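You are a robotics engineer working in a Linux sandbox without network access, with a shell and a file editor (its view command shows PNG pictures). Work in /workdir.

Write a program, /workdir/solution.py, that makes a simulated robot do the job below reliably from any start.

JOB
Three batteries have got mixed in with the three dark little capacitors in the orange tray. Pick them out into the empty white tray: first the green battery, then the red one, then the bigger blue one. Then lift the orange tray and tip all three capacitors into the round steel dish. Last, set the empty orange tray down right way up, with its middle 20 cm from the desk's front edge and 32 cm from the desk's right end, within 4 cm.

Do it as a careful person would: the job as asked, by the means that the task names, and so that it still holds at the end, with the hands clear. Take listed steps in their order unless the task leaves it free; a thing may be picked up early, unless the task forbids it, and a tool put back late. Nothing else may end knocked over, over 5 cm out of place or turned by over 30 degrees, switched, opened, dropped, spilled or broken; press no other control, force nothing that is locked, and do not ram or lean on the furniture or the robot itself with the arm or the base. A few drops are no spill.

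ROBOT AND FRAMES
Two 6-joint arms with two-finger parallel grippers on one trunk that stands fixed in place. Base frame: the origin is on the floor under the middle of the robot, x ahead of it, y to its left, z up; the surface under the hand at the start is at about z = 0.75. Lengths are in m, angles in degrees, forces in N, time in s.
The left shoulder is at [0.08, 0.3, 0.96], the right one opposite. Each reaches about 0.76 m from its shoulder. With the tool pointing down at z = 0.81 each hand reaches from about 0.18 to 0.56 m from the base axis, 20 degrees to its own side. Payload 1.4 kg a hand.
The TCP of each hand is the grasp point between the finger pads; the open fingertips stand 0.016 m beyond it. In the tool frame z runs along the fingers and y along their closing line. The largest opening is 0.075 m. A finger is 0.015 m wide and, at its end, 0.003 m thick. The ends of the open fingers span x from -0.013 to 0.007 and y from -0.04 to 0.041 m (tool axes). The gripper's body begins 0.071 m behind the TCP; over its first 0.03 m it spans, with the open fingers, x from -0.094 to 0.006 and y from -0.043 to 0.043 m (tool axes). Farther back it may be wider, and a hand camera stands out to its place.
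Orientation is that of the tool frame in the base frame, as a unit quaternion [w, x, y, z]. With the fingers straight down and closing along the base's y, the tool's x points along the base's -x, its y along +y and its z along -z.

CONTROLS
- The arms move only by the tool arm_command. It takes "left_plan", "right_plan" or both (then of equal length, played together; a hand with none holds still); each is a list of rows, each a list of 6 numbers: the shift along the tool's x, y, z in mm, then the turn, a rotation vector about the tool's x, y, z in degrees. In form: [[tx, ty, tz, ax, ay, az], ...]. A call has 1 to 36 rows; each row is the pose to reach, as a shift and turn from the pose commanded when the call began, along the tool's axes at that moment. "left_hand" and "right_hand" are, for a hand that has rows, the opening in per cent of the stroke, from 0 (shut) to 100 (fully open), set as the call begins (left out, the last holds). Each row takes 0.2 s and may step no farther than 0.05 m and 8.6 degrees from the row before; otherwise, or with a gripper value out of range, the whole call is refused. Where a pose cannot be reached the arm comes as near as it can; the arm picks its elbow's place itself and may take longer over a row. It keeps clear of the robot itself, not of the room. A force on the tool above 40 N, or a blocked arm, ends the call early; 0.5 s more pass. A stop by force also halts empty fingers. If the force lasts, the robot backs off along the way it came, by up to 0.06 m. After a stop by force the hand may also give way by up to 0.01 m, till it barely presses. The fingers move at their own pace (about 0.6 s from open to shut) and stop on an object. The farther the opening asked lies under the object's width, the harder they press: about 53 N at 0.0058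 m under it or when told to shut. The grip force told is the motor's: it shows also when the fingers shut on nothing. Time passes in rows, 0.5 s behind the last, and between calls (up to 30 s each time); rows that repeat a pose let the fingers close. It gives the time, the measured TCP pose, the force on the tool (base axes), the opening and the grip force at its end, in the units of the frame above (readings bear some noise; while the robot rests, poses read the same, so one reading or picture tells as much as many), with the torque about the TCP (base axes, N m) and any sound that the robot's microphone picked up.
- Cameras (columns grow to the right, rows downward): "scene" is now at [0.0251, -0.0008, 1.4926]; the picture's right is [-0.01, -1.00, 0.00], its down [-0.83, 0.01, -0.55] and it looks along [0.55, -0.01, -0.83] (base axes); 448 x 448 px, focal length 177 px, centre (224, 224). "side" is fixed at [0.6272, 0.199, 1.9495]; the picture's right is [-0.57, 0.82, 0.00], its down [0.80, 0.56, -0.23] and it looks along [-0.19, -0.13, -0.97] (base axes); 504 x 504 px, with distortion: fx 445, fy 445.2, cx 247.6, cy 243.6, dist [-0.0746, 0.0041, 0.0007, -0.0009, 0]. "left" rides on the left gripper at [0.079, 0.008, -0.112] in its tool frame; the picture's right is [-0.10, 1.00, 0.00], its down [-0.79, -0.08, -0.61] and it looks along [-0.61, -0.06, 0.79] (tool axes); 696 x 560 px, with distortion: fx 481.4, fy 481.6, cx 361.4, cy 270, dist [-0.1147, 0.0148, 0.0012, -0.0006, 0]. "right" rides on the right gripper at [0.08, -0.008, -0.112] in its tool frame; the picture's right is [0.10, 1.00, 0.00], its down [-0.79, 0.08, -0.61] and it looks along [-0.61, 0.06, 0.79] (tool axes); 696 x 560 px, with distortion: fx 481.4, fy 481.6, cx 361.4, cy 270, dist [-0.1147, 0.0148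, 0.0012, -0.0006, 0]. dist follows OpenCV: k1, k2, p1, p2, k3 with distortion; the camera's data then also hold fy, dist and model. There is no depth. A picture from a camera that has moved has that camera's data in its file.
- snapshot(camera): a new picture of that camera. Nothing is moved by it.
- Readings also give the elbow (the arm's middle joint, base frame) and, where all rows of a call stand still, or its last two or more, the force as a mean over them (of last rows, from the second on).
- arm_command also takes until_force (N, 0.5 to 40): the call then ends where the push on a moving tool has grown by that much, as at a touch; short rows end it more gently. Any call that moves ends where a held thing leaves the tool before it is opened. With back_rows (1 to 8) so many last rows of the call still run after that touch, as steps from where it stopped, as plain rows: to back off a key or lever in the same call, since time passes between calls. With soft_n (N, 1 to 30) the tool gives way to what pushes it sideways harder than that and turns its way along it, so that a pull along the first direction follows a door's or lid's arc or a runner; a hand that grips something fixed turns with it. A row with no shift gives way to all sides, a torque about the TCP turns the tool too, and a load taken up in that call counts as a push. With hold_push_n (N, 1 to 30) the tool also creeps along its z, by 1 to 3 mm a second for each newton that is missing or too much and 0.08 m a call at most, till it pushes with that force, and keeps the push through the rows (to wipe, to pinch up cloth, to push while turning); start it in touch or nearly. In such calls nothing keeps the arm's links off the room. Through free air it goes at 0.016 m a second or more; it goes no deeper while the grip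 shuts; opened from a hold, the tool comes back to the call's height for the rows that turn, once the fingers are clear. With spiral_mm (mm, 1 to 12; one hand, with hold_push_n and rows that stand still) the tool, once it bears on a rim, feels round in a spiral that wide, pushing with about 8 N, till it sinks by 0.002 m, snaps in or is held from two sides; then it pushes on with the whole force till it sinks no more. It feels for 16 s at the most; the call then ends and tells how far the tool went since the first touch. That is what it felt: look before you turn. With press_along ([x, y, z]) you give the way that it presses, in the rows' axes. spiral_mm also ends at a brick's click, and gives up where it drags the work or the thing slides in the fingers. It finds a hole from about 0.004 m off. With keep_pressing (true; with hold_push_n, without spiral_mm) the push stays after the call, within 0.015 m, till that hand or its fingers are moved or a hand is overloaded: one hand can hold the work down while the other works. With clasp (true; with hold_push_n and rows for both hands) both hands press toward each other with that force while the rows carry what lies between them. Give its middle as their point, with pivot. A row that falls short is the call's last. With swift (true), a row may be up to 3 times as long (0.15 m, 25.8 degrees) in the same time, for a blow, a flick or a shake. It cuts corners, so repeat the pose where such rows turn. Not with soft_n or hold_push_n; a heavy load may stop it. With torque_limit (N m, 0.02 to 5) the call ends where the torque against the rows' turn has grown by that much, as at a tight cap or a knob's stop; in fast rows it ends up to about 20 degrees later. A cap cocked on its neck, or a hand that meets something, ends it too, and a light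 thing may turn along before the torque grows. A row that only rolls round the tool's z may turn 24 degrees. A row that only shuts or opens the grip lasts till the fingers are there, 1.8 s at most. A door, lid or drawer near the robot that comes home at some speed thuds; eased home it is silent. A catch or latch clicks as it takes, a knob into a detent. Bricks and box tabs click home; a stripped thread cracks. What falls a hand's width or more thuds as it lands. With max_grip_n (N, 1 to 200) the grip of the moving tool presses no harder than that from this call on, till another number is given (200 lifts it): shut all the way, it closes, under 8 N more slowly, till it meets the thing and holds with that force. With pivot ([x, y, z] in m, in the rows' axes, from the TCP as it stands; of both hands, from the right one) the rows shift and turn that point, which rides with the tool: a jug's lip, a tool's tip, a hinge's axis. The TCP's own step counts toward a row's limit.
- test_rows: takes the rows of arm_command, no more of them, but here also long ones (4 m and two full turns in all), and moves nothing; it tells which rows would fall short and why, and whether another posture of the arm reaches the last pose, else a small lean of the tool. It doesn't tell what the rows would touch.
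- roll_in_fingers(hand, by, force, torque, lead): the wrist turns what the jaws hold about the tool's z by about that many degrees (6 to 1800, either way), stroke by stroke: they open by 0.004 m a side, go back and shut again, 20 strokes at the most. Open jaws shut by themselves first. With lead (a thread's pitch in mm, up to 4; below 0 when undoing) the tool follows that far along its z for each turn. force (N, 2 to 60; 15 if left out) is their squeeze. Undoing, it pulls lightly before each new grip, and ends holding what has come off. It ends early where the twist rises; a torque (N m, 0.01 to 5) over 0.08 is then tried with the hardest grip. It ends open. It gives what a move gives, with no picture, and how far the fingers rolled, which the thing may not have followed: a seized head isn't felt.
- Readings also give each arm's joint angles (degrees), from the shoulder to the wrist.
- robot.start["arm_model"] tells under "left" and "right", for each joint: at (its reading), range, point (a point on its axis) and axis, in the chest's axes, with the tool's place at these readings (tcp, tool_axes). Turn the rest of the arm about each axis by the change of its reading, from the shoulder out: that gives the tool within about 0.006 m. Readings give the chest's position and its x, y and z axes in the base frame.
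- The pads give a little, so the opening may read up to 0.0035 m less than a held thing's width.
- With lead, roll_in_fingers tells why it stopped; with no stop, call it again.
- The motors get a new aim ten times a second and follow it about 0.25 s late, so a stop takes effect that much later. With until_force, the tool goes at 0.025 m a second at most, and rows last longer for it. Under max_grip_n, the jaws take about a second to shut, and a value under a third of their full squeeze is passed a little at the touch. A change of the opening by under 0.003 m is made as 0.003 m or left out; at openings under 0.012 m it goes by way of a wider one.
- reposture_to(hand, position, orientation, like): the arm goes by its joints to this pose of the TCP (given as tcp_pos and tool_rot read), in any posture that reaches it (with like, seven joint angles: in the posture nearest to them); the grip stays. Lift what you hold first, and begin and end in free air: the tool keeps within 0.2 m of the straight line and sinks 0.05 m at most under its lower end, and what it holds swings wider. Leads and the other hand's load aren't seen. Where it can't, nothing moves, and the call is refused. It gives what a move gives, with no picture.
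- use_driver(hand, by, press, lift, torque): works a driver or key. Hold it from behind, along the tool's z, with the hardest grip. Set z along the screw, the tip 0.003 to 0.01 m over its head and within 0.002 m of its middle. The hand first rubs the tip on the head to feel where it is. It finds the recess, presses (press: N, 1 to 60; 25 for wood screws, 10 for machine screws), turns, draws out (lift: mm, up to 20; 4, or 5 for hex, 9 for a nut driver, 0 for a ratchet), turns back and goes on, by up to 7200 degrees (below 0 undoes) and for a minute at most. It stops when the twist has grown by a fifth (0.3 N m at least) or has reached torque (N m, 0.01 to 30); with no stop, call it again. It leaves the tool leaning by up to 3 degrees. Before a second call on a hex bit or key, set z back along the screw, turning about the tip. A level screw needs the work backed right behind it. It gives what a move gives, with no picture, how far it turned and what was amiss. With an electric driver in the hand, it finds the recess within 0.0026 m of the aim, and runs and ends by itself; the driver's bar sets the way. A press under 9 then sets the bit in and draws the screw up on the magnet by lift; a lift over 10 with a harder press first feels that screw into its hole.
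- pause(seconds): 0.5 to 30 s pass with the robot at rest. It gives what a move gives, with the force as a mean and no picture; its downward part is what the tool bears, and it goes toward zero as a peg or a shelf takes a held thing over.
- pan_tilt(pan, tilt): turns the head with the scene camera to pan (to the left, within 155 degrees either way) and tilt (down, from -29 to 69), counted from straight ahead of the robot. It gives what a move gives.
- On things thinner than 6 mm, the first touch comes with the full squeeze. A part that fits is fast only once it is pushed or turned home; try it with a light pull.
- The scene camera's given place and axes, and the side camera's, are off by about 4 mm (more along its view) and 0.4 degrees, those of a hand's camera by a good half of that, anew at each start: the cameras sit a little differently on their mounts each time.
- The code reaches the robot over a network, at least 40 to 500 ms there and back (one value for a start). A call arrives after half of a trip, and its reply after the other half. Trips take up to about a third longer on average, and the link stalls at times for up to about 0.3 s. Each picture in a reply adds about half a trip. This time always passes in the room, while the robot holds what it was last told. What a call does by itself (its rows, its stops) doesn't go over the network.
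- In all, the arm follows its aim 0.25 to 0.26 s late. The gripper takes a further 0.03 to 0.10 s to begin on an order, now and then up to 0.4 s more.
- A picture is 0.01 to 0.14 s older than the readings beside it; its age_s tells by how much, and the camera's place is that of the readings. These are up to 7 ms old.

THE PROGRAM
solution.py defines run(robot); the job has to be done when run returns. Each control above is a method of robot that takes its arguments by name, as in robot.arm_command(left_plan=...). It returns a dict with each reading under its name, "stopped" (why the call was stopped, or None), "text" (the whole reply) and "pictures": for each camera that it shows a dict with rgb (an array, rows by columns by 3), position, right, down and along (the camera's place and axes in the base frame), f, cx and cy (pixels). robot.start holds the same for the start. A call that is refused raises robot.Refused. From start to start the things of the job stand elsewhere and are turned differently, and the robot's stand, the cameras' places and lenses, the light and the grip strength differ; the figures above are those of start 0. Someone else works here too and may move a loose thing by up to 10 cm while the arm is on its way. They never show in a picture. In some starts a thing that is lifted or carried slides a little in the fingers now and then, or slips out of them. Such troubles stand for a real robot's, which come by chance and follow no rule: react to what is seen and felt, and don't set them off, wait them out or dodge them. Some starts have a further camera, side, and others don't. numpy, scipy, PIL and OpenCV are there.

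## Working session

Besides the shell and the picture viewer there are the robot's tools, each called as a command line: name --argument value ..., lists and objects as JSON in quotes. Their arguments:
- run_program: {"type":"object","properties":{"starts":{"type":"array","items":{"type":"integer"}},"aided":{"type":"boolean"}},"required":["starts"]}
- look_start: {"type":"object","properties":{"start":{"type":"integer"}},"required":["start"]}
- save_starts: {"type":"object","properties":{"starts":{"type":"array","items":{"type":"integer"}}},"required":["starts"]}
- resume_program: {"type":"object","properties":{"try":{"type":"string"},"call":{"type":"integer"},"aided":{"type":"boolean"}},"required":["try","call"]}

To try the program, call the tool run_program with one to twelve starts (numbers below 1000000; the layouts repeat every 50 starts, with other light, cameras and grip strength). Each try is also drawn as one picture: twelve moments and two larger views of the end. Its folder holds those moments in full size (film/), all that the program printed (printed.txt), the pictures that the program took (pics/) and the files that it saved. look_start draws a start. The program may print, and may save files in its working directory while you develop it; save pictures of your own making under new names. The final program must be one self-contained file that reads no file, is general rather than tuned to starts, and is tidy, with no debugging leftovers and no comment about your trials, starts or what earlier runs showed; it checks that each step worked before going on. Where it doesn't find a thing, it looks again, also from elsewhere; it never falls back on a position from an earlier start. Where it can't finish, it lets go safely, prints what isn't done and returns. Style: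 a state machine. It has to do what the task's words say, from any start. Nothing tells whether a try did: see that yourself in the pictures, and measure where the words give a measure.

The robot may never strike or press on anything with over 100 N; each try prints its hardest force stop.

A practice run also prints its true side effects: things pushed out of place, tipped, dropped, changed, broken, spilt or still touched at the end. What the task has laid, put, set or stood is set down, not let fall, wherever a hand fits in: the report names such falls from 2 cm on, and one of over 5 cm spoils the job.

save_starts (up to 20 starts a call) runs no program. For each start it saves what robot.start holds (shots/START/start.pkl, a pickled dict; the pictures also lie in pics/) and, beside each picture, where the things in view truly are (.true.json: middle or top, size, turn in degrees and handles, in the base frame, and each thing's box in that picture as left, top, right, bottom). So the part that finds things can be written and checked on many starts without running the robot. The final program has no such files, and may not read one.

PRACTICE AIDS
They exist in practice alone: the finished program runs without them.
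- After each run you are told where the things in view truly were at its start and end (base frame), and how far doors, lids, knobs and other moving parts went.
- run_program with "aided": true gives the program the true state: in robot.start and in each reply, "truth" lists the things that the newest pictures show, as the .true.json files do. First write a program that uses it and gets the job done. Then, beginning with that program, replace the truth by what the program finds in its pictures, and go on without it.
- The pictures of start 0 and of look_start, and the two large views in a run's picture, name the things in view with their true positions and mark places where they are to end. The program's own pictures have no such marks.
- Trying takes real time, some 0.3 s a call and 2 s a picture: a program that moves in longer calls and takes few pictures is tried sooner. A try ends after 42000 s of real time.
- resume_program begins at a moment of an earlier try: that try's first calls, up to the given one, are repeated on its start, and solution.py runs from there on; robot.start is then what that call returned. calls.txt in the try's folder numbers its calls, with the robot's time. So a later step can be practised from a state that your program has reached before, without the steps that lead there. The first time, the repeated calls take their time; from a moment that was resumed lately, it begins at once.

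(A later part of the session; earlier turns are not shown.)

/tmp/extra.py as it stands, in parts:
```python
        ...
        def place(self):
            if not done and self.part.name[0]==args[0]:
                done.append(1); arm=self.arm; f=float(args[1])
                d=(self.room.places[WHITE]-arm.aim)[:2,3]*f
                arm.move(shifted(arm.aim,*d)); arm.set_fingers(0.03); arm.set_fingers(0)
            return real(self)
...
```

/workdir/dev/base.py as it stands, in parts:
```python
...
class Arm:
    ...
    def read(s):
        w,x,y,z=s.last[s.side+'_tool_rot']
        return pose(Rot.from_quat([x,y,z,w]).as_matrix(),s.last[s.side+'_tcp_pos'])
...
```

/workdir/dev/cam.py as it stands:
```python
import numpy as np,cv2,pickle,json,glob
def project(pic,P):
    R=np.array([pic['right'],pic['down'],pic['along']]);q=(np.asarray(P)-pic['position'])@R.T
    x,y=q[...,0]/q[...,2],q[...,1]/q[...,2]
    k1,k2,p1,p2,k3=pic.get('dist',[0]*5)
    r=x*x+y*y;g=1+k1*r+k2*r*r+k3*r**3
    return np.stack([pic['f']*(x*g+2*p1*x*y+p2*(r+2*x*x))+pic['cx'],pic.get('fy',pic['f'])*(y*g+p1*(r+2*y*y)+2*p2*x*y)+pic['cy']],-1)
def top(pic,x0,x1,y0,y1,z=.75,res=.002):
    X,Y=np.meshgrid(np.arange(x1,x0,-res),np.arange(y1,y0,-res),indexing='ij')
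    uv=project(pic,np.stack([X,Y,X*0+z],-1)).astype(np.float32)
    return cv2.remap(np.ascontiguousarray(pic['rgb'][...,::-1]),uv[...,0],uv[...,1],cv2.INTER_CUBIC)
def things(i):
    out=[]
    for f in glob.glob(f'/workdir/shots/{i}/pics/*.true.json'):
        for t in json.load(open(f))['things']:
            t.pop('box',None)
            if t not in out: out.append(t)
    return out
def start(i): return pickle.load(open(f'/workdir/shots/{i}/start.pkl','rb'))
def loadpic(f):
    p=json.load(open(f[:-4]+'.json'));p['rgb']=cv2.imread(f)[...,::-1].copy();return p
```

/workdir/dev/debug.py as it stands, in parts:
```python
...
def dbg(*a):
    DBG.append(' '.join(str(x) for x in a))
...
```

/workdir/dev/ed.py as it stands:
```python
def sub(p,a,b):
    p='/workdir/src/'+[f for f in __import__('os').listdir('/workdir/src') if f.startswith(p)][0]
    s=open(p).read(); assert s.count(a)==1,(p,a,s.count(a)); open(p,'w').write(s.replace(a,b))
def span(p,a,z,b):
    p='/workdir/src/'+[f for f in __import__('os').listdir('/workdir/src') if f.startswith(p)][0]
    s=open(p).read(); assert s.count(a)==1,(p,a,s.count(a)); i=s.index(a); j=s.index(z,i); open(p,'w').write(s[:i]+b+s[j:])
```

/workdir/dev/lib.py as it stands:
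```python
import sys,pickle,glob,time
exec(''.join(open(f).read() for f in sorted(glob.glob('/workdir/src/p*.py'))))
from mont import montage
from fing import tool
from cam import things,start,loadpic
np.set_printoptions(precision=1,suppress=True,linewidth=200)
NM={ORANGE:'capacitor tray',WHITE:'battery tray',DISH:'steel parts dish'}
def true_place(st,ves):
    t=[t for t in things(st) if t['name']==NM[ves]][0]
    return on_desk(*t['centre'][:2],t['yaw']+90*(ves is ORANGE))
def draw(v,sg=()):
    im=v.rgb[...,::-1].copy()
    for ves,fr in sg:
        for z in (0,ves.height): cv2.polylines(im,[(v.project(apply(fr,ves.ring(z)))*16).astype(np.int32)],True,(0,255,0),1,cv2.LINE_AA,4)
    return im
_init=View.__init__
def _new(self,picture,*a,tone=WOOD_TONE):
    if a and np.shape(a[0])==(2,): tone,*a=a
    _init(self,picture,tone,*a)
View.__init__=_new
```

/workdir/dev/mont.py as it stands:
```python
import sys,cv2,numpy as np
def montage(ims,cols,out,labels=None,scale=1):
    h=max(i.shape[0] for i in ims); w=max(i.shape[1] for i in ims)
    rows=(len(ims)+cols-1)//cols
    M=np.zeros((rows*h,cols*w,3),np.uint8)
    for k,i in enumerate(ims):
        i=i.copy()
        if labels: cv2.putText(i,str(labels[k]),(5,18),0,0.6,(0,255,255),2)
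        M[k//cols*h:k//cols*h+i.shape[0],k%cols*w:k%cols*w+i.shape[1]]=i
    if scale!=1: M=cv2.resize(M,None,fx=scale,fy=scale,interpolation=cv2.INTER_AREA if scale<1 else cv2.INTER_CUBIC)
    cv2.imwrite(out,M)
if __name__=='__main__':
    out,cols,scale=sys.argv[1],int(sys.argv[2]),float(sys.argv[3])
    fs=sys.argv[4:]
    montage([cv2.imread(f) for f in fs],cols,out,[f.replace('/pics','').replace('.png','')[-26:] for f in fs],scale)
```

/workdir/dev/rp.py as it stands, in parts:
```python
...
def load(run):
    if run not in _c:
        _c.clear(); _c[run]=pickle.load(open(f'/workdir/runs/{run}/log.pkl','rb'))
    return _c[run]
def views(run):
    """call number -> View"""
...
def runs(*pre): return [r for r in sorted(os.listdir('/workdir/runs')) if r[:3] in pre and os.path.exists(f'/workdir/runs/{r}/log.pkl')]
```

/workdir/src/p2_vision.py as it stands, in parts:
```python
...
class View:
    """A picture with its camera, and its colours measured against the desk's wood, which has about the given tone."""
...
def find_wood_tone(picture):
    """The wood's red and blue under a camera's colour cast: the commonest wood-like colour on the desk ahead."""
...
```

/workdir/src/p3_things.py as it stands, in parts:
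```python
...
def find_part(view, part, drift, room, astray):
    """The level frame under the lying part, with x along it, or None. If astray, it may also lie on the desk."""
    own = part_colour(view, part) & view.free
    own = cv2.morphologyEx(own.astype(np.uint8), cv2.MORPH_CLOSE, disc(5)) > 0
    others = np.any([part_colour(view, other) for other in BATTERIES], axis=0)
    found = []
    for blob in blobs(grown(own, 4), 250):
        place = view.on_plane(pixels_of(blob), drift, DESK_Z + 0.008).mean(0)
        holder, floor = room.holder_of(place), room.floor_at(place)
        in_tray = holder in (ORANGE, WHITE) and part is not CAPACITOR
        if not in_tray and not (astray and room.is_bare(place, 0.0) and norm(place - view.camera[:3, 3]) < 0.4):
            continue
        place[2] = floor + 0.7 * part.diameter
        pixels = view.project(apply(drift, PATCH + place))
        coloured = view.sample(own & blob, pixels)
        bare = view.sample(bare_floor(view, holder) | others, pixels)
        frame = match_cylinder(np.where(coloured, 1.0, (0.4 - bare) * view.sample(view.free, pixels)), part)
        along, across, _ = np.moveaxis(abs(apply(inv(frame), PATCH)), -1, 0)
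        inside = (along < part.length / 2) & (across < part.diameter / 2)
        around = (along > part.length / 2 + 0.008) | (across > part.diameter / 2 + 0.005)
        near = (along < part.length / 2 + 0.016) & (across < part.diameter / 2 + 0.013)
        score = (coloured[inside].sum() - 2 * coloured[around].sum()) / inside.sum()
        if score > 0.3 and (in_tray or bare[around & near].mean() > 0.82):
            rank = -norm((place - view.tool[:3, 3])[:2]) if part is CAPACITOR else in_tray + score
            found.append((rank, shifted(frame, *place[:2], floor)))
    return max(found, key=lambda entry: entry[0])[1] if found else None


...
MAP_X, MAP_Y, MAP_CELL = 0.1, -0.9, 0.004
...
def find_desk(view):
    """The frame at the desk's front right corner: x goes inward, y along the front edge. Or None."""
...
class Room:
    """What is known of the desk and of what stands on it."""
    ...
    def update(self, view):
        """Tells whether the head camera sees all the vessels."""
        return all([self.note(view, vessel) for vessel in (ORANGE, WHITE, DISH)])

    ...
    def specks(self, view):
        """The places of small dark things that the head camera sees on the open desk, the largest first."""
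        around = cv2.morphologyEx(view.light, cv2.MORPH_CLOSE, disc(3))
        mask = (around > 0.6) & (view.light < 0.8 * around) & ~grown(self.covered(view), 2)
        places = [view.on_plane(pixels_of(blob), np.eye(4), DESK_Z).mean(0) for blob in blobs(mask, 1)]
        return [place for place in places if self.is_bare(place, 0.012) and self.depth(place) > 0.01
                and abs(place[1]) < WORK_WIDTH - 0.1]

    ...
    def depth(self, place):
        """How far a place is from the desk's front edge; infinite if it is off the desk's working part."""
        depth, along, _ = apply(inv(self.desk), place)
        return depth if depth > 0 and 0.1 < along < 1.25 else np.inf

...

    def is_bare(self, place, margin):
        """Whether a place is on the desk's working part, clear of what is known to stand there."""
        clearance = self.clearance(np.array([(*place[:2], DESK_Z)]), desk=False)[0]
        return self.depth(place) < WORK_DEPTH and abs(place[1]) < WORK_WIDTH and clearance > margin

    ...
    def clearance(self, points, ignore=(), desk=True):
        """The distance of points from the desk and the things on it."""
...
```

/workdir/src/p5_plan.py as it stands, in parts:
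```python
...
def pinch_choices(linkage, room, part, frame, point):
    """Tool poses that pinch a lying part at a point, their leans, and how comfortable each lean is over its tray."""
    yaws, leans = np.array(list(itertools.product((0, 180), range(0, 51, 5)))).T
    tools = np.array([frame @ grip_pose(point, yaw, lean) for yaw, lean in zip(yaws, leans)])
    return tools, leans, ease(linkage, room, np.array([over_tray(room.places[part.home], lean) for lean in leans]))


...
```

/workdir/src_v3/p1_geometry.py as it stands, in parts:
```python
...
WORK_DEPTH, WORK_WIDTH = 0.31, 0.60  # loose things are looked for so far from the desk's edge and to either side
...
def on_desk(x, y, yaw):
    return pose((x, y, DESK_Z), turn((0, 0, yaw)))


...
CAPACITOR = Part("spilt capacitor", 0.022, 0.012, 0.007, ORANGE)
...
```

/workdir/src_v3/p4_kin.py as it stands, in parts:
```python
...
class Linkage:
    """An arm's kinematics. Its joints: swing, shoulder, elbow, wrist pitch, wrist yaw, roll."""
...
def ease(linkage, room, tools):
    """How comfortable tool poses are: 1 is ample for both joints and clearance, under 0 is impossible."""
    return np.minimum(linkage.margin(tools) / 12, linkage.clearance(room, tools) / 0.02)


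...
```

View /workdir/runs/037_start116/film.png

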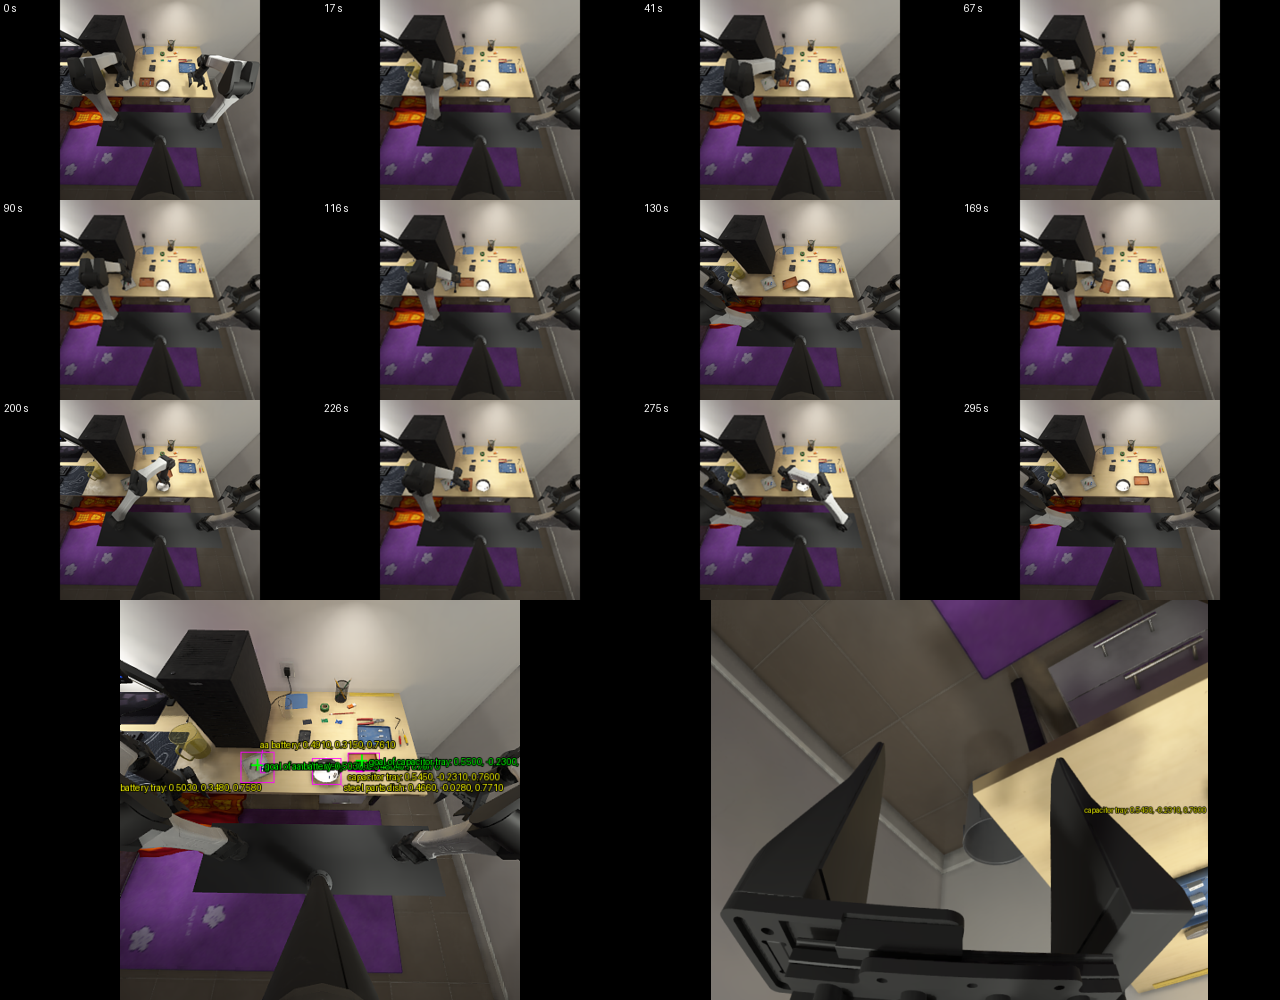

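```bash
cd /workdir/dev; cat rp.py; cat > z116.py <<'E'
import cv2
a=cv2.imread('../runs/037_start116/pics/214_scene.png')
cv2.imwrite('m1.png',cv2.resize(a[110:290,80:340],None,fx=4.5,fy=4.5,interpolation=cv2.INTER_CUBIC))
E
python3 z116.py
```

```text
from lib import *
import builtins,os,re
builtins.dbg=lambda *a:None
_c={}
def load(run):
    if run not in _c:
        _c.clear(); _c[run]=pickle.load(open(f'/workdir/runs/{run}/log.pkl','rb'))
    return _c[run]
def views(run):
    """call number -> View"""
    st,calls=load(run);last=st;out={};mt={}
    for c in ('left','right'):
        try: mt[c]=find_mount(View(st['pictures'][c],tool(st,c),.075),st[c+'_grip_width'])[1]
        except Exception: mt[c]=np.zeros(3)
    for i,(name,kw,r) in enumerate(calls,1):
        if name=='snapshot':
            c=kw['camera'];p=r['pictures'][c]
            out[i]=(lambda p=p,c=c,last=last:View(p) if c in('scene','side') else View(p,tool(last,c),last[c+'_grip_width'],mt[c]))
        elif 'left_tcp_pos' in r: last=r
    return out
def truth_at(run,i):
    return load(run)[1][i-1][2].get('truth')
def runs(*pre): return [r for r in sorted(os.listdir('/workdir/runs')) if r[:3] in pre and os.path.exists(f'/workdir/runs/{r}/log.pkl')]
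```

View /workdir/dev/m1.png

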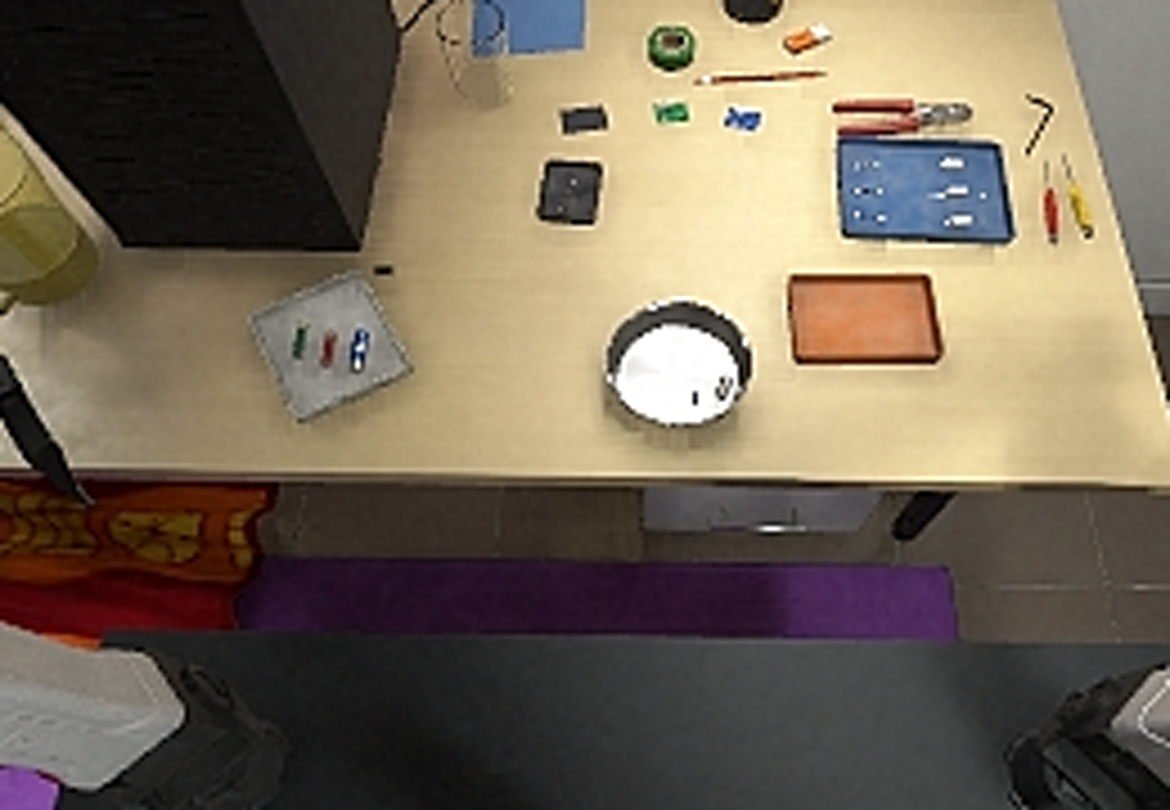

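```bash
cd /workdir; for r in runs/*; do if grep -q "Trouble" $r/printed.txt 2>/dev/null; then echo "$(basename $r): $(grep Trouble $r/printed.txt | cut -c10-75 | tr '\n' '|' | cut -c1-200)"; fi; done; ls runs | wc -l
```

```text
006_start0:  Trouble(f"the {self.side} arm was stopped: {self.reply['stopped']|>.Trouble: the right arm was stopped: it fell short|
012_start14: the left arm was stopped: stopped in row 5 (left hand): the held t|
012_start17: the left arm was stopped: stopped in row 5 (left hand): the held t|
012_start22: the right arm was stopped: it fell short|
014_start25: the orange tray has been moved|the fingers do not get over the wall of the orange tray|
014_start27: the fingers missed the red battery|the red battery is no longer there|the red battery is no longer there|the red battery is no longer there|the red battery is no longer there|the red battery is no lon
014_start32: the orange tray has been moved|
016_start33: the spilt capacitor is no longer there|the spilt capacitor is no longer there|the left arm cannot get there|the spilt capacitor is no longer there|the spilt capacitor is no longer there|the spilt capa
016_start35: the left arm was stopped: stopped in row 9 (left hand): the held t|the right arm cannot get there|the right arm cannot get there|the right arm cannot get there|the left arm cannot get there|the right 
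016_start36: the left arm was stopped: stopped in row 15 (left hand): the held |the orange tray has been moved|the orange tray has been moved|the orange tray has been moved|the orange tray has been moved|the orang
016_start38: the spilt capacitor is no longer there|the spilt capacitor is no longer there|the left arm cannot get there|the left arm cannot get there|the left arm cannot get there|the left arm cannot get there|th
016_start41: the left arm fell short|the left arm fell short|the left arm fell short|the left arm fell short|the left arm fell short|the left arm fell short|the left arm fell short|the left arm fell short|the left
016_start42: the left arm was stopped: stopped in row 4 (left hand): the held t|the left arm was stopped: stopped in row 5 (left hand): the held t|
016_start43: the spilt capacitor is no longer there|the left arm cannot get there|the right arm cannot get there|the right arm cannot get there|the left arm cannot get there|the spilt capacitor is no longer there|
020_start36: the orange tray has been moved|
020_start38: no hand can take the orange tray|
020_start43: the fingers missed the spilt capacitor|the fingers missed the spilt capacitor|the fingers missed the spilt capacitor|
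020_start45: the left arm was held back|the left arm was held back|the left arm was stopped: stopped in row 9 (left hand): the arm wa|the left arm was held back|the left arm was held back|
020_start47: the orange tray has been moved|
021_start68: the right arm was stopped in row 5 (right hand): the held thing le|
022_start11: injected|injected|injected|injected|injected|injected|injected|injected|injected|injected|injected|injected|
022_start12: injected|injected|injected|injected|injected|injected|injected|injected|injected|injected|injected|injected|
022_start13: the orange tray is not found|the orange tray is not found|the orange tray is not found|the orange tray is not found|the orange tray is not found|the orange tray is not found|the orange tray is not fou
023_start13: the orange tray is not found|the orange tray is not found|the orange tray is not found|the orange tray is not found|the orange tray is not found|the orange tray is not found|the orange tray is not fou
023_start14: the left arm was stopped in row 5 (left hand): the held thing left|injected fall|
023_start15: injected fall|
023_start16: injected fall|
023_start17: injected fall|
024_start101: the left arm was stopped in row 5 (left hand): the held thing left|the left arm was stopped in row 17 (left hand): the held thing lef|
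024_start120: the left arm was stopped in row 4 (left hand): the held thing left|the fingers missed the blue battery|
025_start126: the orange tray has been moved|
025_start131: the left arm was stopped in row 5 (left hand): the held thing left|
026_start22: the right arm cannot get there|the right arm cannot get there|the right arm cannot get there|the fingers missed the spilt capacitor|the right arm cannot get there|the right arm cannot get there|the ri
026_start36: the left arm was stopped in row 5 (left hand): the held thing left|the left arm was held back|the left arm was held back|the left arm was held back|the left arm was held back|the left arm was held bac
027_start22: the orange tray is not found|the orange tray is not found|the orange tray is not found|the orange tray is not found|the orange tray is not found|the orange tray is not found|the orange tray is not fou
027_start36: the left arm was stopped in row 5 (left hand): the held thing left|the left arm was stopped in row 5 (left hand): the held thing left|
028_start22: the orange tray is not found|the orange tray has been moved|the left arm cannot get there|the left arm cannot get there|the left arm cannot get there|the left arm cannot get there|the left arm cannot 
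029_start22: the right arm cannot get there|the right arm cannot get there|the spilt capacitor is no longer there|the right arm cannot get there|the right arm cannot get there|the right arm cannot get there|the ri
029_start40: the orange tray is not found|
030_start22: the place for the hand does not stay put|the place for the hand does not stay put|the place for the hand does not stay put|the place for the hand does not stay put|the place for the hand does not stay
030_start40: the place for the hand does not stay put|
031_start30: the left arm was stopped in row 5 (left hand): the held thing left|
031_start40: the spilt capacitor is no longer there|the spilt capacitor is no longer there|the spilt capacitor is no longer there|the spilt capacitor is no longer there|the spilt capacitor is no longer there|
032_start112: the left arm was stopped in row 4 (left hand): the held thing left|
032_start133: the right arm was stopped in row 5 (right hand): the held thing le|
032_start134: the orange tray is not seen in the hand|the orange tray is not seen in the hand|the orange tray is not seen in the hand|the orange tray is not seen in the hand|the orange tray is not seen in the hand|
032_start135: the left arm was stopped in row 5 (left hand): the held thing left|
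037_start116: the left arm was stopped in row 10 (left hand): the held thing lef|
160
```

```bash
cd /workdir/dev; cat lib.py; cat t_false.py | head -40; cat ../src/p2*| head -120
```

```text
import sys,pickle,glob,time
exec(''.join(open(f).read() for f in sorted(glob.glob('/workdir/src/p*.py'))))
from mont import montage
from fing import tool
from cam import things,start,loadpic
np.set_printoptions(precision=1,suppress=True,linewidth=200)
NM={ORANGE:'capacitor tray',WHITE:'battery tray',DISH:'steel parts dish'}
def true_place(st,ves):
    t=[t for t in things(st) if t['name']==NM[ves]][0]
    return on_desk(*t['centre'][:2],t['yaw']+90*(ves is ORANGE))
def draw(v,sg=()):
    im=v.rgb[...,::-1].copy()
    for ves,fr in sg:
        for z in (0,ves.height): cv2.polylines(im,[(v.project(apply(fr,ves.ring(z)))*16).astype(np.int32)],True,(0,255,0),1,cv2.LINE_AA,4)
    return im
_init=View.__init__
def _new(self,picture,*a,tone=WOOD_TONE):
    if a and np.shape(a[0])==(2,): tone,*a=a
    _init(self,picture,tone,*a)
View.__init__=_new
from rp import *
from multiprocessing import Pool
def one(run):
    st,calls=load(run);vs=views(run);v=vs[min(vs)]();room=Room(v,find_desk(v));out=[];n=0;known={}
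    txt=open(f'../runs/{run}/dbg.txt').read()
    first=re.search(r'POUR\n\s*#(\d+)',txt); first=int(first.group(1)) if first else 9999
    for k,(name,kw,r) in enumerate(calls,1):
        for t in r.get('truth') or []:
            if 'centre' not in t: continue
            if t['name']=='capacitor': known[max(t['size'])]=np.array(t['centre'])
            for ves in NM:
                if t['name']==NM[ves]: room.places[ves]=on_desk(*t['centre'][:2],t['yaw']+90*(ves is ORANGE))
        if k not in vs or kw['camera']=='scene' or k<first: continue
        v=vs[k]();n+=1
        if v.tool[2,3]<.8: continue
        tr=[t for t in r['truth'] if 'centre' in t]
        s=[s for s in (find_vessel(v,ves,room.places[ves]) for ves in (DISH,ORANGE)) if s and s.score>.85]
        f=find_part(v,CAPACITOR,s[0].drift if s else np.eye(4),room,True)
        d=min([norm(f[:2,3]-c[:2]) for c in known.values()],default=1) if f is not None else None
        if f is not None: out.append(f"{'TRUE' if d<.03 else 'FALSE'} #{k} {f[:2,3]*1e3}{yaw_of(f):.0f}")
        else:
            for t in tr:
                if t['name']=='capacitor' and t['centre'][2]<.7575 and room.holder_of(t['centre']) is None: out.append(f'miss #{k}')
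    return run,n,out
if __name__=='__main__':
    with Pool(2) as p:
        for r in p.imap(one,runs(*sys.argv[1:])):
            if r[2]: print(r[0],r[1],*r[2],sep='; ')


# ---------------------------------------------------------------- pictures

WOOD_TONE = (0.11, -0.3)
FINGER_PARTS = (  # convex parts of a finger in the tool frame, y counted outward from its pad
    np.array([(0.006, 0, 0.0145), (0.006, 0.003, 0.0145), (0.007, 0.006, -0.009), (0.007, 0, -0.009),
              (-0.010, 0, 0.0145), (-0.025, 0, -0.009)]),
    np.array([(0.007, 0, -0.008), (0.007, 0.006, -0.008), (0.012, 0.024, -0.058), (0.012, 0.024, -0.072),
              (-0.025, 0, -0.008), (-0.085, 0, -0.071), (-0.020, 0.024, -0.080)]))
GRIPPER_FACE = np.array([(x, y, z) for y in np.linspace(-0.06, 0.06, 7) for x, z in ((-0.015, -0.068), (0.006, -0.1))])


class View:
    """A picture with its camera, and its colours measured against the desk's wood, which has about the given tone."""

    def __init__(self, picture, tone, tool=None, opening=0.0, mount=(0, 0, 0)):
        self.rgb = np.asarray(picture["rgb"])
        self.focal = picture["f"]
        self.matrix = np.array([[picture["f"], 0, picture["cx"]],
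                                [0, picture.get("fy", picture["f"]), picture["cy"]], [0, 0, 1]], float)
        self.matrix[:2, 2] -= 0.5  # from pixel corners to pixel centres
        self.dist = np.array(picture.get("dist", np.zeros(5)), float)
        axes = np.array([picture["right"], picture["down"], picture["along"]], float).T
        self.camera = pose(picture["position"], Rotation.from_matrix(axes).as_matrix())
        self.tool = tool
        if tool is not None:
            self.camera[:3, 3] += tool[:3, :3] @ mount
        self.free = np.ones(self.rgb.shape[:2], bool) if tool is None else ~self.gripper_mask(opening)

        image = cv2.GaussianBlur(self.rgb.astype(np.float32), (0, 0), 0.4 if tool is None else 1.0)
        logs = np.log(image + 4)
        red, blue = logs[..., 0] - logs[..., 1], logs[..., 2] - logs[..., 1]
        self.glare = image[..., 0] > 247
        wood = (image[..., 1] > (120 if tool is None else 70)) & ~self.glare & self.free
        wood &= (abs(red - tone[0]) < 0.16) & (abs(blue - tone[1]) < 0.13)
        tones = [np.median(v[wood]) for v in (red, blue, image[..., 1])] if wood.sum() > 300 else (*tone, 160)
        self.tone = tones[:2]
        self.red, self.blue, self.light = red - tones[0], blue - tones[1], image[..., 1] / tones[2]
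        self.wood = self.free & (self.light > 0.17) & (abs(self.red) < 0.2) & (abs(self.blue + 0.03) < 0.2)

    def gripper_mask(self, opening):
        parts = [(part + (0, opening / 2, 0)) * (1, side, 1) for part in FINGER_PARTS for side in (1, -1)]
        mask = np.zeros(self.rgb.shape[:2], np.uint8)
        for part in parts + [GRIPPER_FACE]:
            cv2.fillConvexPoly(mask, cv2.convexHull(self.project(apply(self.tool, part)).astype(np.int32)), 1)
        return grown(mask, 10)

    def project(self, points):
        local = apply(inv(self.camera), points)
        flat = local[..., :2] / np.maximum(local[..., 2:], 1e-3)
        square = np.minimum((flat ** 2).sum(-1, keepdims=True), 1.5)
        flat = flat * (1 + self.dist[0] * square + self.dist[1] * square ** 2)
        return np.clip(flat * self.matrix.diagonal()[:2] + self.matrix[:2, 2], -2e4, 2e4)

    def rays(self, pixels):
        flat = cv2.undistortPoints(np.asarray(pixels, float).reshape(-1, 1, 2), self.matrix, self.dist)[:, 0]
        rays = np.c_[flat, np.ones(len(flat))] @ self.camera[:3, :3].T
        return rays / norm(rays, axis=1, keepdims=True)

    def on_plane(self, pixels, frame, z):
        """Where the pixels' rays meet the height z of a frame, in that frame."""
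        eye = apply(inv(frame), self.camera[:3, 3])
        rays = self.rays(pixels) @ frame[:3, :3]
        return eye + rays * ((z - eye[2]) / np.minimum(rays[:, 2:], -1e-3))

    def sample(self, image, pixels):
        """The image's values at the pixels; 0 outside the picture."""
        pixels = np.asarray(pixels)
        return ndimage.map_coordinates(image, (pixels[..., 1], pixels[..., 0]), order=0, mode="constant")

    def region(self, points):
        """The mask of the convex hull of points in space."""
        mask = np.zeros(self.free.shape, np.uint8)
        cv2.fillConvexPoly(mask, cv2.convexHull(self.project(points).round().astype(np.int32)), 1)
        return mask > 0

    def colour_of(self, vessel):
        if vessel is ORANGE:
            return self.free & (self.red > 0.22) & (self.blue < 0.25) & (self.light > 0.04)
        grey = self.free & (self.blue < 0.5) & (abs(self.red + 0.1) < 0.17)
        if vessel is WHITE:
            return grey & (self.blue > 0.13) & (self.light > 0.17) & ~self.glare
        grey &= self.blue > 0.17
        if self.tool is None:
            washed_out_wood = self.glare & (self.rgb[..., 2] < 245) & (self.blue < 0.24)
            grey = (grey & ~washed_out_wood) | (self.free & (self.light < 0.5) & (self.red < 0.1) & (self.blue > 0.06))
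        return grey & (self.light > 0.05)


def disc(radius):
    return cv2.getStructuringElement(cv2.MORPH_ELLIPSE, (2 * radius + 1, 2 * radius + 1))


def grown(mask, radius):
    return cv2.dilate(mask.astype(np.uint8), disc(radius)) > 0


def opened(mask, radius):
    return cv2.morphologyEx(mask.astype(np.uint8), cv2.MORPH_OPEN, disc(radius)) > 0


def blobs(mask, least):
    """The masks of the connected parts with at least so many pixels, largest first."""
    count, labels, stats, _ = cv2.connectedComponentsWithStats(mask.astype(np.uint8), connectivity=4)
    order = sorted(range(1, count), key=lambda label: -stats[label, cv2.CC_STAT_AREA])
    return [labels == label for label in order if stats[label, cv2.CC_STAT_AREA] >= least]


def pixels_of(mask, most=2000):
    pixels = np.argwhere(mask)[:, ::-1].astype(float)
    return pixels[::1 + len(pixels) // most]


def find_wood_tone(picture):
    """The wood's red and blue under a camera's colour cast: the commonest wood-like colour on the desk ahead."""
    view = View(picture, WOOD_TONE)
    pixels = pixels_of((view.rgb[..., 1] > 100) & (view.rgb.max(2) < 247), 30000)
    pixels = pixels[(abs(view.on_plane(pixels, np.eye(4), DESK_Z)[:, :2] - (0.65, 0)) < (0.22, 0.42)).all(1)]
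    seen = np.c_[view.sample(view.red, pixels), view.sample(view.blue, pixels)] + view.tone - WOOD_TONE
```

```bash
cd /workdir/dev; cat > z116.py <<'E'
from rp import *
run='037_start116'; st,calls=load(run); vs=views(run)
v=vs[min(vs)](); room=Room(v,find_desk(v))
v=vs[153](); room.update(v)
p=np.array([(.606,.314,.75)])
cells=((p[0,:2]-(MAP_X,MAP_Y))/MAP_CELL).round().astype(int)
print('clear',room.clearance(p,desk=False),'tower',room.to_tower[tuple(cells)],'clutter',room.to_clutter[tuple(cells)],'depth',room.depth(p[0]))
room.is_bare=lambda place,m:True
print(np.array(room.specks(v))*1e3)
print([ (t['name'],t.get('centre'),t.get('size'),t.get('yaw')) for t in calls[152][2]['truth'] if t['name'] in('capacitor',) or 'tower' in t['name'] or 'pc' in t['name']])
L=Linkage(st,'left')
for yaw in (90,0,45,135):
    fr=on_desk(.606,.314,yaw)
    tools,leans,over=pinch_choices(L,room,CAPACITOR,fr,(0,0,0))
    e=ease(L,room,tools); print(yaw,(e*10).round(), (over*10).round().max())
E
./py z116.py
```

```text
clear [0.] tower 0.006413864056583205 clutter 0.027520583250938604 depth 0.2588446023005309
[[ 766.9 -317.3  750. ]
 [ 971.   -18.6  750. ]
 [1214.9 -141.3  750. ]
 [ 842.9   91.9  750. ]
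 [ 757.5   95.3  750. ]
 [ 919.3 -146.1  750. ]
 [ 985.6 -197.3  750. ]
 [ 695.  -472.4  750. ]
 [1214.8  235.7  750. ]
 [ 844.9 -110.5  750. ]
 [ 856.3  -20.7  750. ]
 [1077.6  282.6  750. ]
 [ 688.1  123.1  750. ]
 [ 971.3  232.7  750. ]
 [  98.4 -464.1  750. ]
 [ 863.  -493.9  750. ]
 [ 342.6 -285.7  750. ]
 [1089.9 -166.   750. ]
 [ 749.9 -365.   750. ]
 [ 606.4  309.6  750. ]
 [1018.6  330.9  750. ]
 [1185.1 -186.4  750. ]
 [1122.9 -474.4  750. ]
 [1092.1 -214.8  750. ]
 [1014.6  293.9  750. ]
 [ 801.6 -465.4  750. ]
 [ 728.4 -259.6  750. ]
 [ 680.5   76.9  750. ]
 [1412.9  260.3  750. ]
 [ 982.2  282.8  750. ]
 [ 975.6  102.4  750. ]
 [ 966.2  188.5  750. ]
 [ 764.3 -478.8  750. ]
 [ -76.9  -41.9  750. ]
 [-159.   416.1  750. ]
 [ 911.6  -54.7  750. ]
 [1415.5  286.5  750. ]
 [1294.4  275.   750. ]
 [1272.2  -94.8  750. ]
 [1107.1  112.9  750. ]
 [ 980.2  269.1  750. ]
 [ 964.3  166.   750. ]
 [ 823.4 -478.2  750. ]
 [-186.8  415.7  750. ]
 [1315.7  280.4  750. ]
 [1316.2  240.1  750. ]
 [1268.3 -213.5  750. ]
 [1226.6 -152.3  750. ]
 [1097.9  103.1  750. ]
 [1092.7 -270.8  750. ]
 [1059.3  280.4  750. ]
 [1059.4  268.   750. ]
 [1063.3  -89.6  750. ]
 [1041.2  290.7  750. ]
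 [1037.2 -162.2  750. ]
 [1027.8 -107.   750. ]
 [1028.2 -149.6  750. ]
 [ 989.3  218.8  750. ]
 [ 946.4  274.4  750. ]
 [ 921.6  265.9  750. ]
 [ 889.4 -478.3  750. ]
 [ 772.8 -265.   750. ]
 [ 765.4 -253.2  750. ]
 [ 766.5 -352.6  750. ]
 [ 730.7 -347.9  750. ]
 [ 689.5 -379.9  750. ]
 [ -58.1  -31.9  750. ]
 [-178.4  437.2  750. ]]
[('capacitor', [0.606, 0.314, 0.755], [0.038, 0.009, 0.009], -92.0), ('capacitor', [0.428, -0.044, 0.768], [0.03, 0.007, 0.007], -6.0), ('capacitor', [0.44, -0.072, 0.77], [0.043, 0.012, 0.012], -20.0)]
90 [-44. -34. -26. -27. -27. -24. -19. -20. -21. -23. -25. -17. -17. -17. -22. -32. -40. -49. -48. -48. -48. -48.] 49.0
0 [-33. -26. -26. -26. -26. -25. -19. -13.  -9.  -3.  -6. -50. -50. -50. -50. -51. -51. -53. -63. -71. -80. -89.] 49.0
45 [-38. -34. -29. -26. -22. -18. -14.  -9.  -3.   1.  -4. -40. -44. -48. -52. -54. -56. -60. -62. -62. -66. -74.] 49.0
135 [-35. -30. -24. -24. -30. -37. -44. -50. -58. -65. -72. -29. -22. -16. -22. -28. -34. -29. -23. -18. -17. -15.] 49.0
```

```bash
cd /workdir/dev; cat > z2.py <<'E'
from ed import *
sub('p3','''        return [place for place in places if self.is_bare(place, 0.012) and self.depth(place) > 0.01
                and abs(place[1]) < WORK_WIDTH - 0.1]''','''        return [place for place in places
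                if self.is_bare(place) and self.depth(place) > 0.01 and abs(place[1]) < WORK_WIDTH - 0.1]''')
sub('p3','def is_bare(self, place, margin):','def is_bare(self, place):')
sub('p3','WORK_WIDTH and clearance > margin','WORK_WIDTH and clearance > 0')
sub('p3','room.is_bare(place, 0.0)','room.is_bare(place)')
E
./py z2.py
cat > t_speck.py <<'E'
from rp import *
from multiprocessing import Pool
def one(run):
    st,calls=load(run);out=[];room=None;n=0
    tone=find_wood_tone(st['pictures']['scene'])
    txt=open(f'../runs/{run}/dbg.txt').read()
    ks=[int(k) for k in re.findall(r'#(\d+) snap scene\nroom',txt)]
    for k in ks:
        v=View(calls[k-1][2]['pictures']['scene'],tone)
        if room is None: room=Room(v,find_desk(v))
        room.update(v); n+=1
        for s in room.specks(v): out.append(f"#{k}{s[:2]*1e3}c{room.clearance(s[None],desk=False)[0]*1e3:.0f}")
    return run,n,out
if __name__=='__main__':
    N=0
    with Pool(2) as p:
        for r in p.imap(one,runs(*sys.argv[1:])):
            N+=r[1]
            if r[2]: print(r[0],r[1],*r[2][:6],sep='; ')
    print(N)
E
./py t_speck.py 024 025 031 032 033 034 035 036 037
```

```text
031_start40; 14; #134[583.1 205.8]c113; #134[426.6 225. ]c142; #134[552.4 310.7]c16; #183[552.4 310.8]c16; #221[551.6 310.1]c16; #221[417.7 230.3]c25
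037_start116; 5; #90[606.  310.7]c7; #153[606.  310.7]c7; #182[606.  310.7]c7; #183[606.  310.7]c7
41
```

```bash
cd /workdir/dev; cat > t_speck2.py <<'E'
from rp import *
from multiprocessing import Pool
def one(run):
    ps=sorted(glob.glob(f'../runs/{run}/pics/*_scene.png'));out=[]
    if len(ps)<3: return run,0,out
    tone=find_wood_tone(loadpic(ps[0]))
    v=View(loadpic(ps[1]),tone); d=find_desk(v)
    if d is None: return run,0,['nodesk']
    room=Room(v,d)
    for p in (ps[1],ps[-1]):
        v=View(loadpic(p),tone); room.update(v)
        for s in room.specks(v): out.append(f"{p[-13:-10]}{s[:2]*1e3}c{room.clearance(s[None],desk=False)[0]*1e3:.0f}")
    return run,2,out
if __name__=='__main__':
    N=0
    with Pool(2) as p:
        for r in p.imap(one,[r for r in sorted(os.listdir('../runs')) if r[:3]>='012']):
            N+=r[1]
            if r[2]: print(r[0],r[1],*r[2][:4],sep='; ')
    print(N)
E
./py t_speck2.py 2>&1 | tail -40
```

```text
014_start27; 2; 182[486.8 263.3]c10
014_start30; 2; 167[420.8  42.4]c31
016_start35; 2; 228[643.6   2.7]c59
016_start36; 2; 416[ 499.9 -255.2]c27
021_start62; 2; 004[390.4  98.6]c9
024_start119; 2; 004[422.2 340.7]c13; 159[422.2 340.7]c13
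025_start124; 2; 164[427.4  93.3]c65
026_start22; 2; 342[524.5 178.1]c88; 342[402.7 121.2]c62
026_start36; 2; 135[530.2 296.2]c73; 135[424.4 121.7]c48; 135[538.6 239.9]c62; 135[451.9 203.5]c37
027_start22; 2; 272[537.  227.8]c39
028_start22; 2; 237[440.2 283.2]c128; 237[422.  145.8]c71; 237[408.6 142.6]c76; 237[421.3 292.2]c123
029_start22; 2; 247[518.6 230.7]c140; 247[455.9 203.3]c114; 247[473.8 120.8]c30
029_start40; 2; 508[576.8 188.7]c96; 508[561.8 128. ]c34
030_start22; 2; 218[509.4 210.2]c40
030_start40; 2; 526[540.8 308.6]c16; 526[521.  220.5]c104
031_start40; 2; 344[417.  229.6]c146; 344[552.4 310.8]c16
032_start116; 2; 160[585.5 154.4]c87; 160[626.4 249.5]c66; 160[601.2 220.9]c96
037_start116; 2; 214[606.  310.7]c7
256
```

```bash
cd /workdir; cat runs/032_start116/printed.txt; tail -32 runs/032_start116/calls.txt | cut -c1-110; ls runs/032_start116/pics | grep png | tail -14 | tr '\n' ' '; cat runs/025_start124/printed.txt; cat runs/035_start116/printed.txt runs/036_start116/printed.txt
```

```text
Not done: putting the spilt capacitor in the orange tray
101 169.8 s arm_command
102 170.0 s snapshot
103 174.1 s arm_command
104 174.3 s snapshot
105 178.9 s arm_command
106 179.1 s snapshot
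107 182.8 s arm_command
108 188.1 s arm_command
109 188.3 s snapshot
110 191.8 s arm_command
111 192.0 s snapshot
112 194.0 s arm_command
113 195.9 s arm_command
114 197.0 s arm_command
115 198.1 s arm_command
116 199.8 s arm_command
117 201.5 s arm_command
118 201.7 s snapshot
119 207.6 s arm_command
120 207.8 s snapshot
121 209.4 s arm_command
122 211.3 s arm_command
123 212.4 s arm_command
124 214.1 s arm_command
125 216.0 s arm_command
126 218.3 s arm_command
127 218.5 s snapshot
128 224.4 s arm_command
129 228.5 s arm_command
130 228.7 s snapshot
131 232.6 s arm_command
132 232.8 s snapshot
105_scene.png 108_scene.png 115_left.png 123_left.png 125_left.png 128_scene.png 130_left.png 134_right.png 136_right.png 144_right.png 146_right.png 154_right.png 158_left.png 160_scene.png The job is done.
start 123.9 [0.4584, 0.1652, 0.8225] [0.204, 0.685, -0.675, 0.183] 0.0024 [3.5, 0.7, -3.6] None
    capacitor tray [0.512, 0.15, 0.801] -89.0 3
    capacitor [0.547, 0.2, 0.798] -93.0 3
    capacitor [0.549, 0.16, 0.796] -92.0 3
    capacitor [0.547, 0.115, 0.798] -89.0 3
: [0.4, -0.4, 0.3]
right_wrist_torque: [0.01, -0.02, -0.01]
right_grip_width: 0.0751
right_grasp_force: 0.0
right_joint angles: [-44.6, 0.8, 0.0, 113.1, 66.0, 90.1, -4.5]
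right_elbow: [0.0771, -0.317, 1.2241]
left joints allow a turn about the tool's z of: [220.0, -20.0]
chest position: [-0.0001, 0.0, 0.96]
chest axes: [[1.0, 0.0, 0.0], [0.0, 1.0, 0.0], [0.0, 0.0, 1.0]]
head pan, tilt: [0.6, 67.9]
snap None None None None None None
    capacitor tray [0.512, 0.15, 0.801] -89.0 3
    capacitor [0.547, 0.2, 0.798] -93.0 3
    capacitor [0.549, 0.16, 0.796] -92.0 3
    capacitor [0.547, 0.115, 0.798] -89.0 3
0 direct  0.0024 52.1 tray [0.511, 0.149, 0.76] 0 [[1, 0, 1], [1, 0, 5], [1, 0, 1]]
0 slow (0.0027, 6.7) 0.0027 6.7 tray [0.516, 0.149, 0.76] 0 [[-1, 0, 2], [-2, 0, 5], [-1, 0, 1]]
0 staged (0.0034, 1.1) 0.0024 51.9 tray [0.512, 0.149, 0.76] 0 [[1, 0, 0], [1, 0, 1], [1, 0, 0]]
3 direct  0.0017 52.7 tray [0.516, 0.149, 0.76] 0 [[0, 1, -1], [0, 0, -2], [-1, 1, 0]]
3 slow (0.0031, 6.2) 0.002 51.6 tray [0.512, 0.149, 0.76] 0 [[1, -1, -1], [0, 0, 1], [2, -1, -1]]
3 staged (0.0034, 0.1) 0.002 51.9 tray [0.517, 0.149, 0.76] 0 [[-1, 1, 1], [-2, 1, 3], [-2, 1, 1]]
-4 direct  0.0024 51.8 tray [0.51, 0.15, 0.76] 0 [[0, -1, 0], [1, -1, -3], [1, -1, -3]]
-4 slow (0.0031, 5.7) 0.0024 51.9 tray [0.514, 0.15, 0.76] 0 [[-1, 0, 0], [-1, 0, 0], [-2, 0, 1]]
-4 staged (0.0037, 0.1) 0.0024 51.9 tray [0.512, 0.15, 0.76] 0 [[1, -1, 0], [0, 0, 0], [0, 0, 0]]
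-7 direct  0.0024 52.1 tray [0.515, 0.15, 0.763] 3 [[-1, 1, 4], [0, 0, 3], [2, 0, -1]]
-7 slow (0.0031, 6.4) 0.0024 51.7 tray [0.51, 0.149, 0.763] 3 [[-79, -4, -4], [-7, -2, -9], [2, -4, -4]]
-7 staged (0.0034, 4.7) 0.0024 52.1 tray [0.517, 0.149, 0.764] 4 [[-1, 0, -1], [1, -1, 0], [2, 0, 1]]
```

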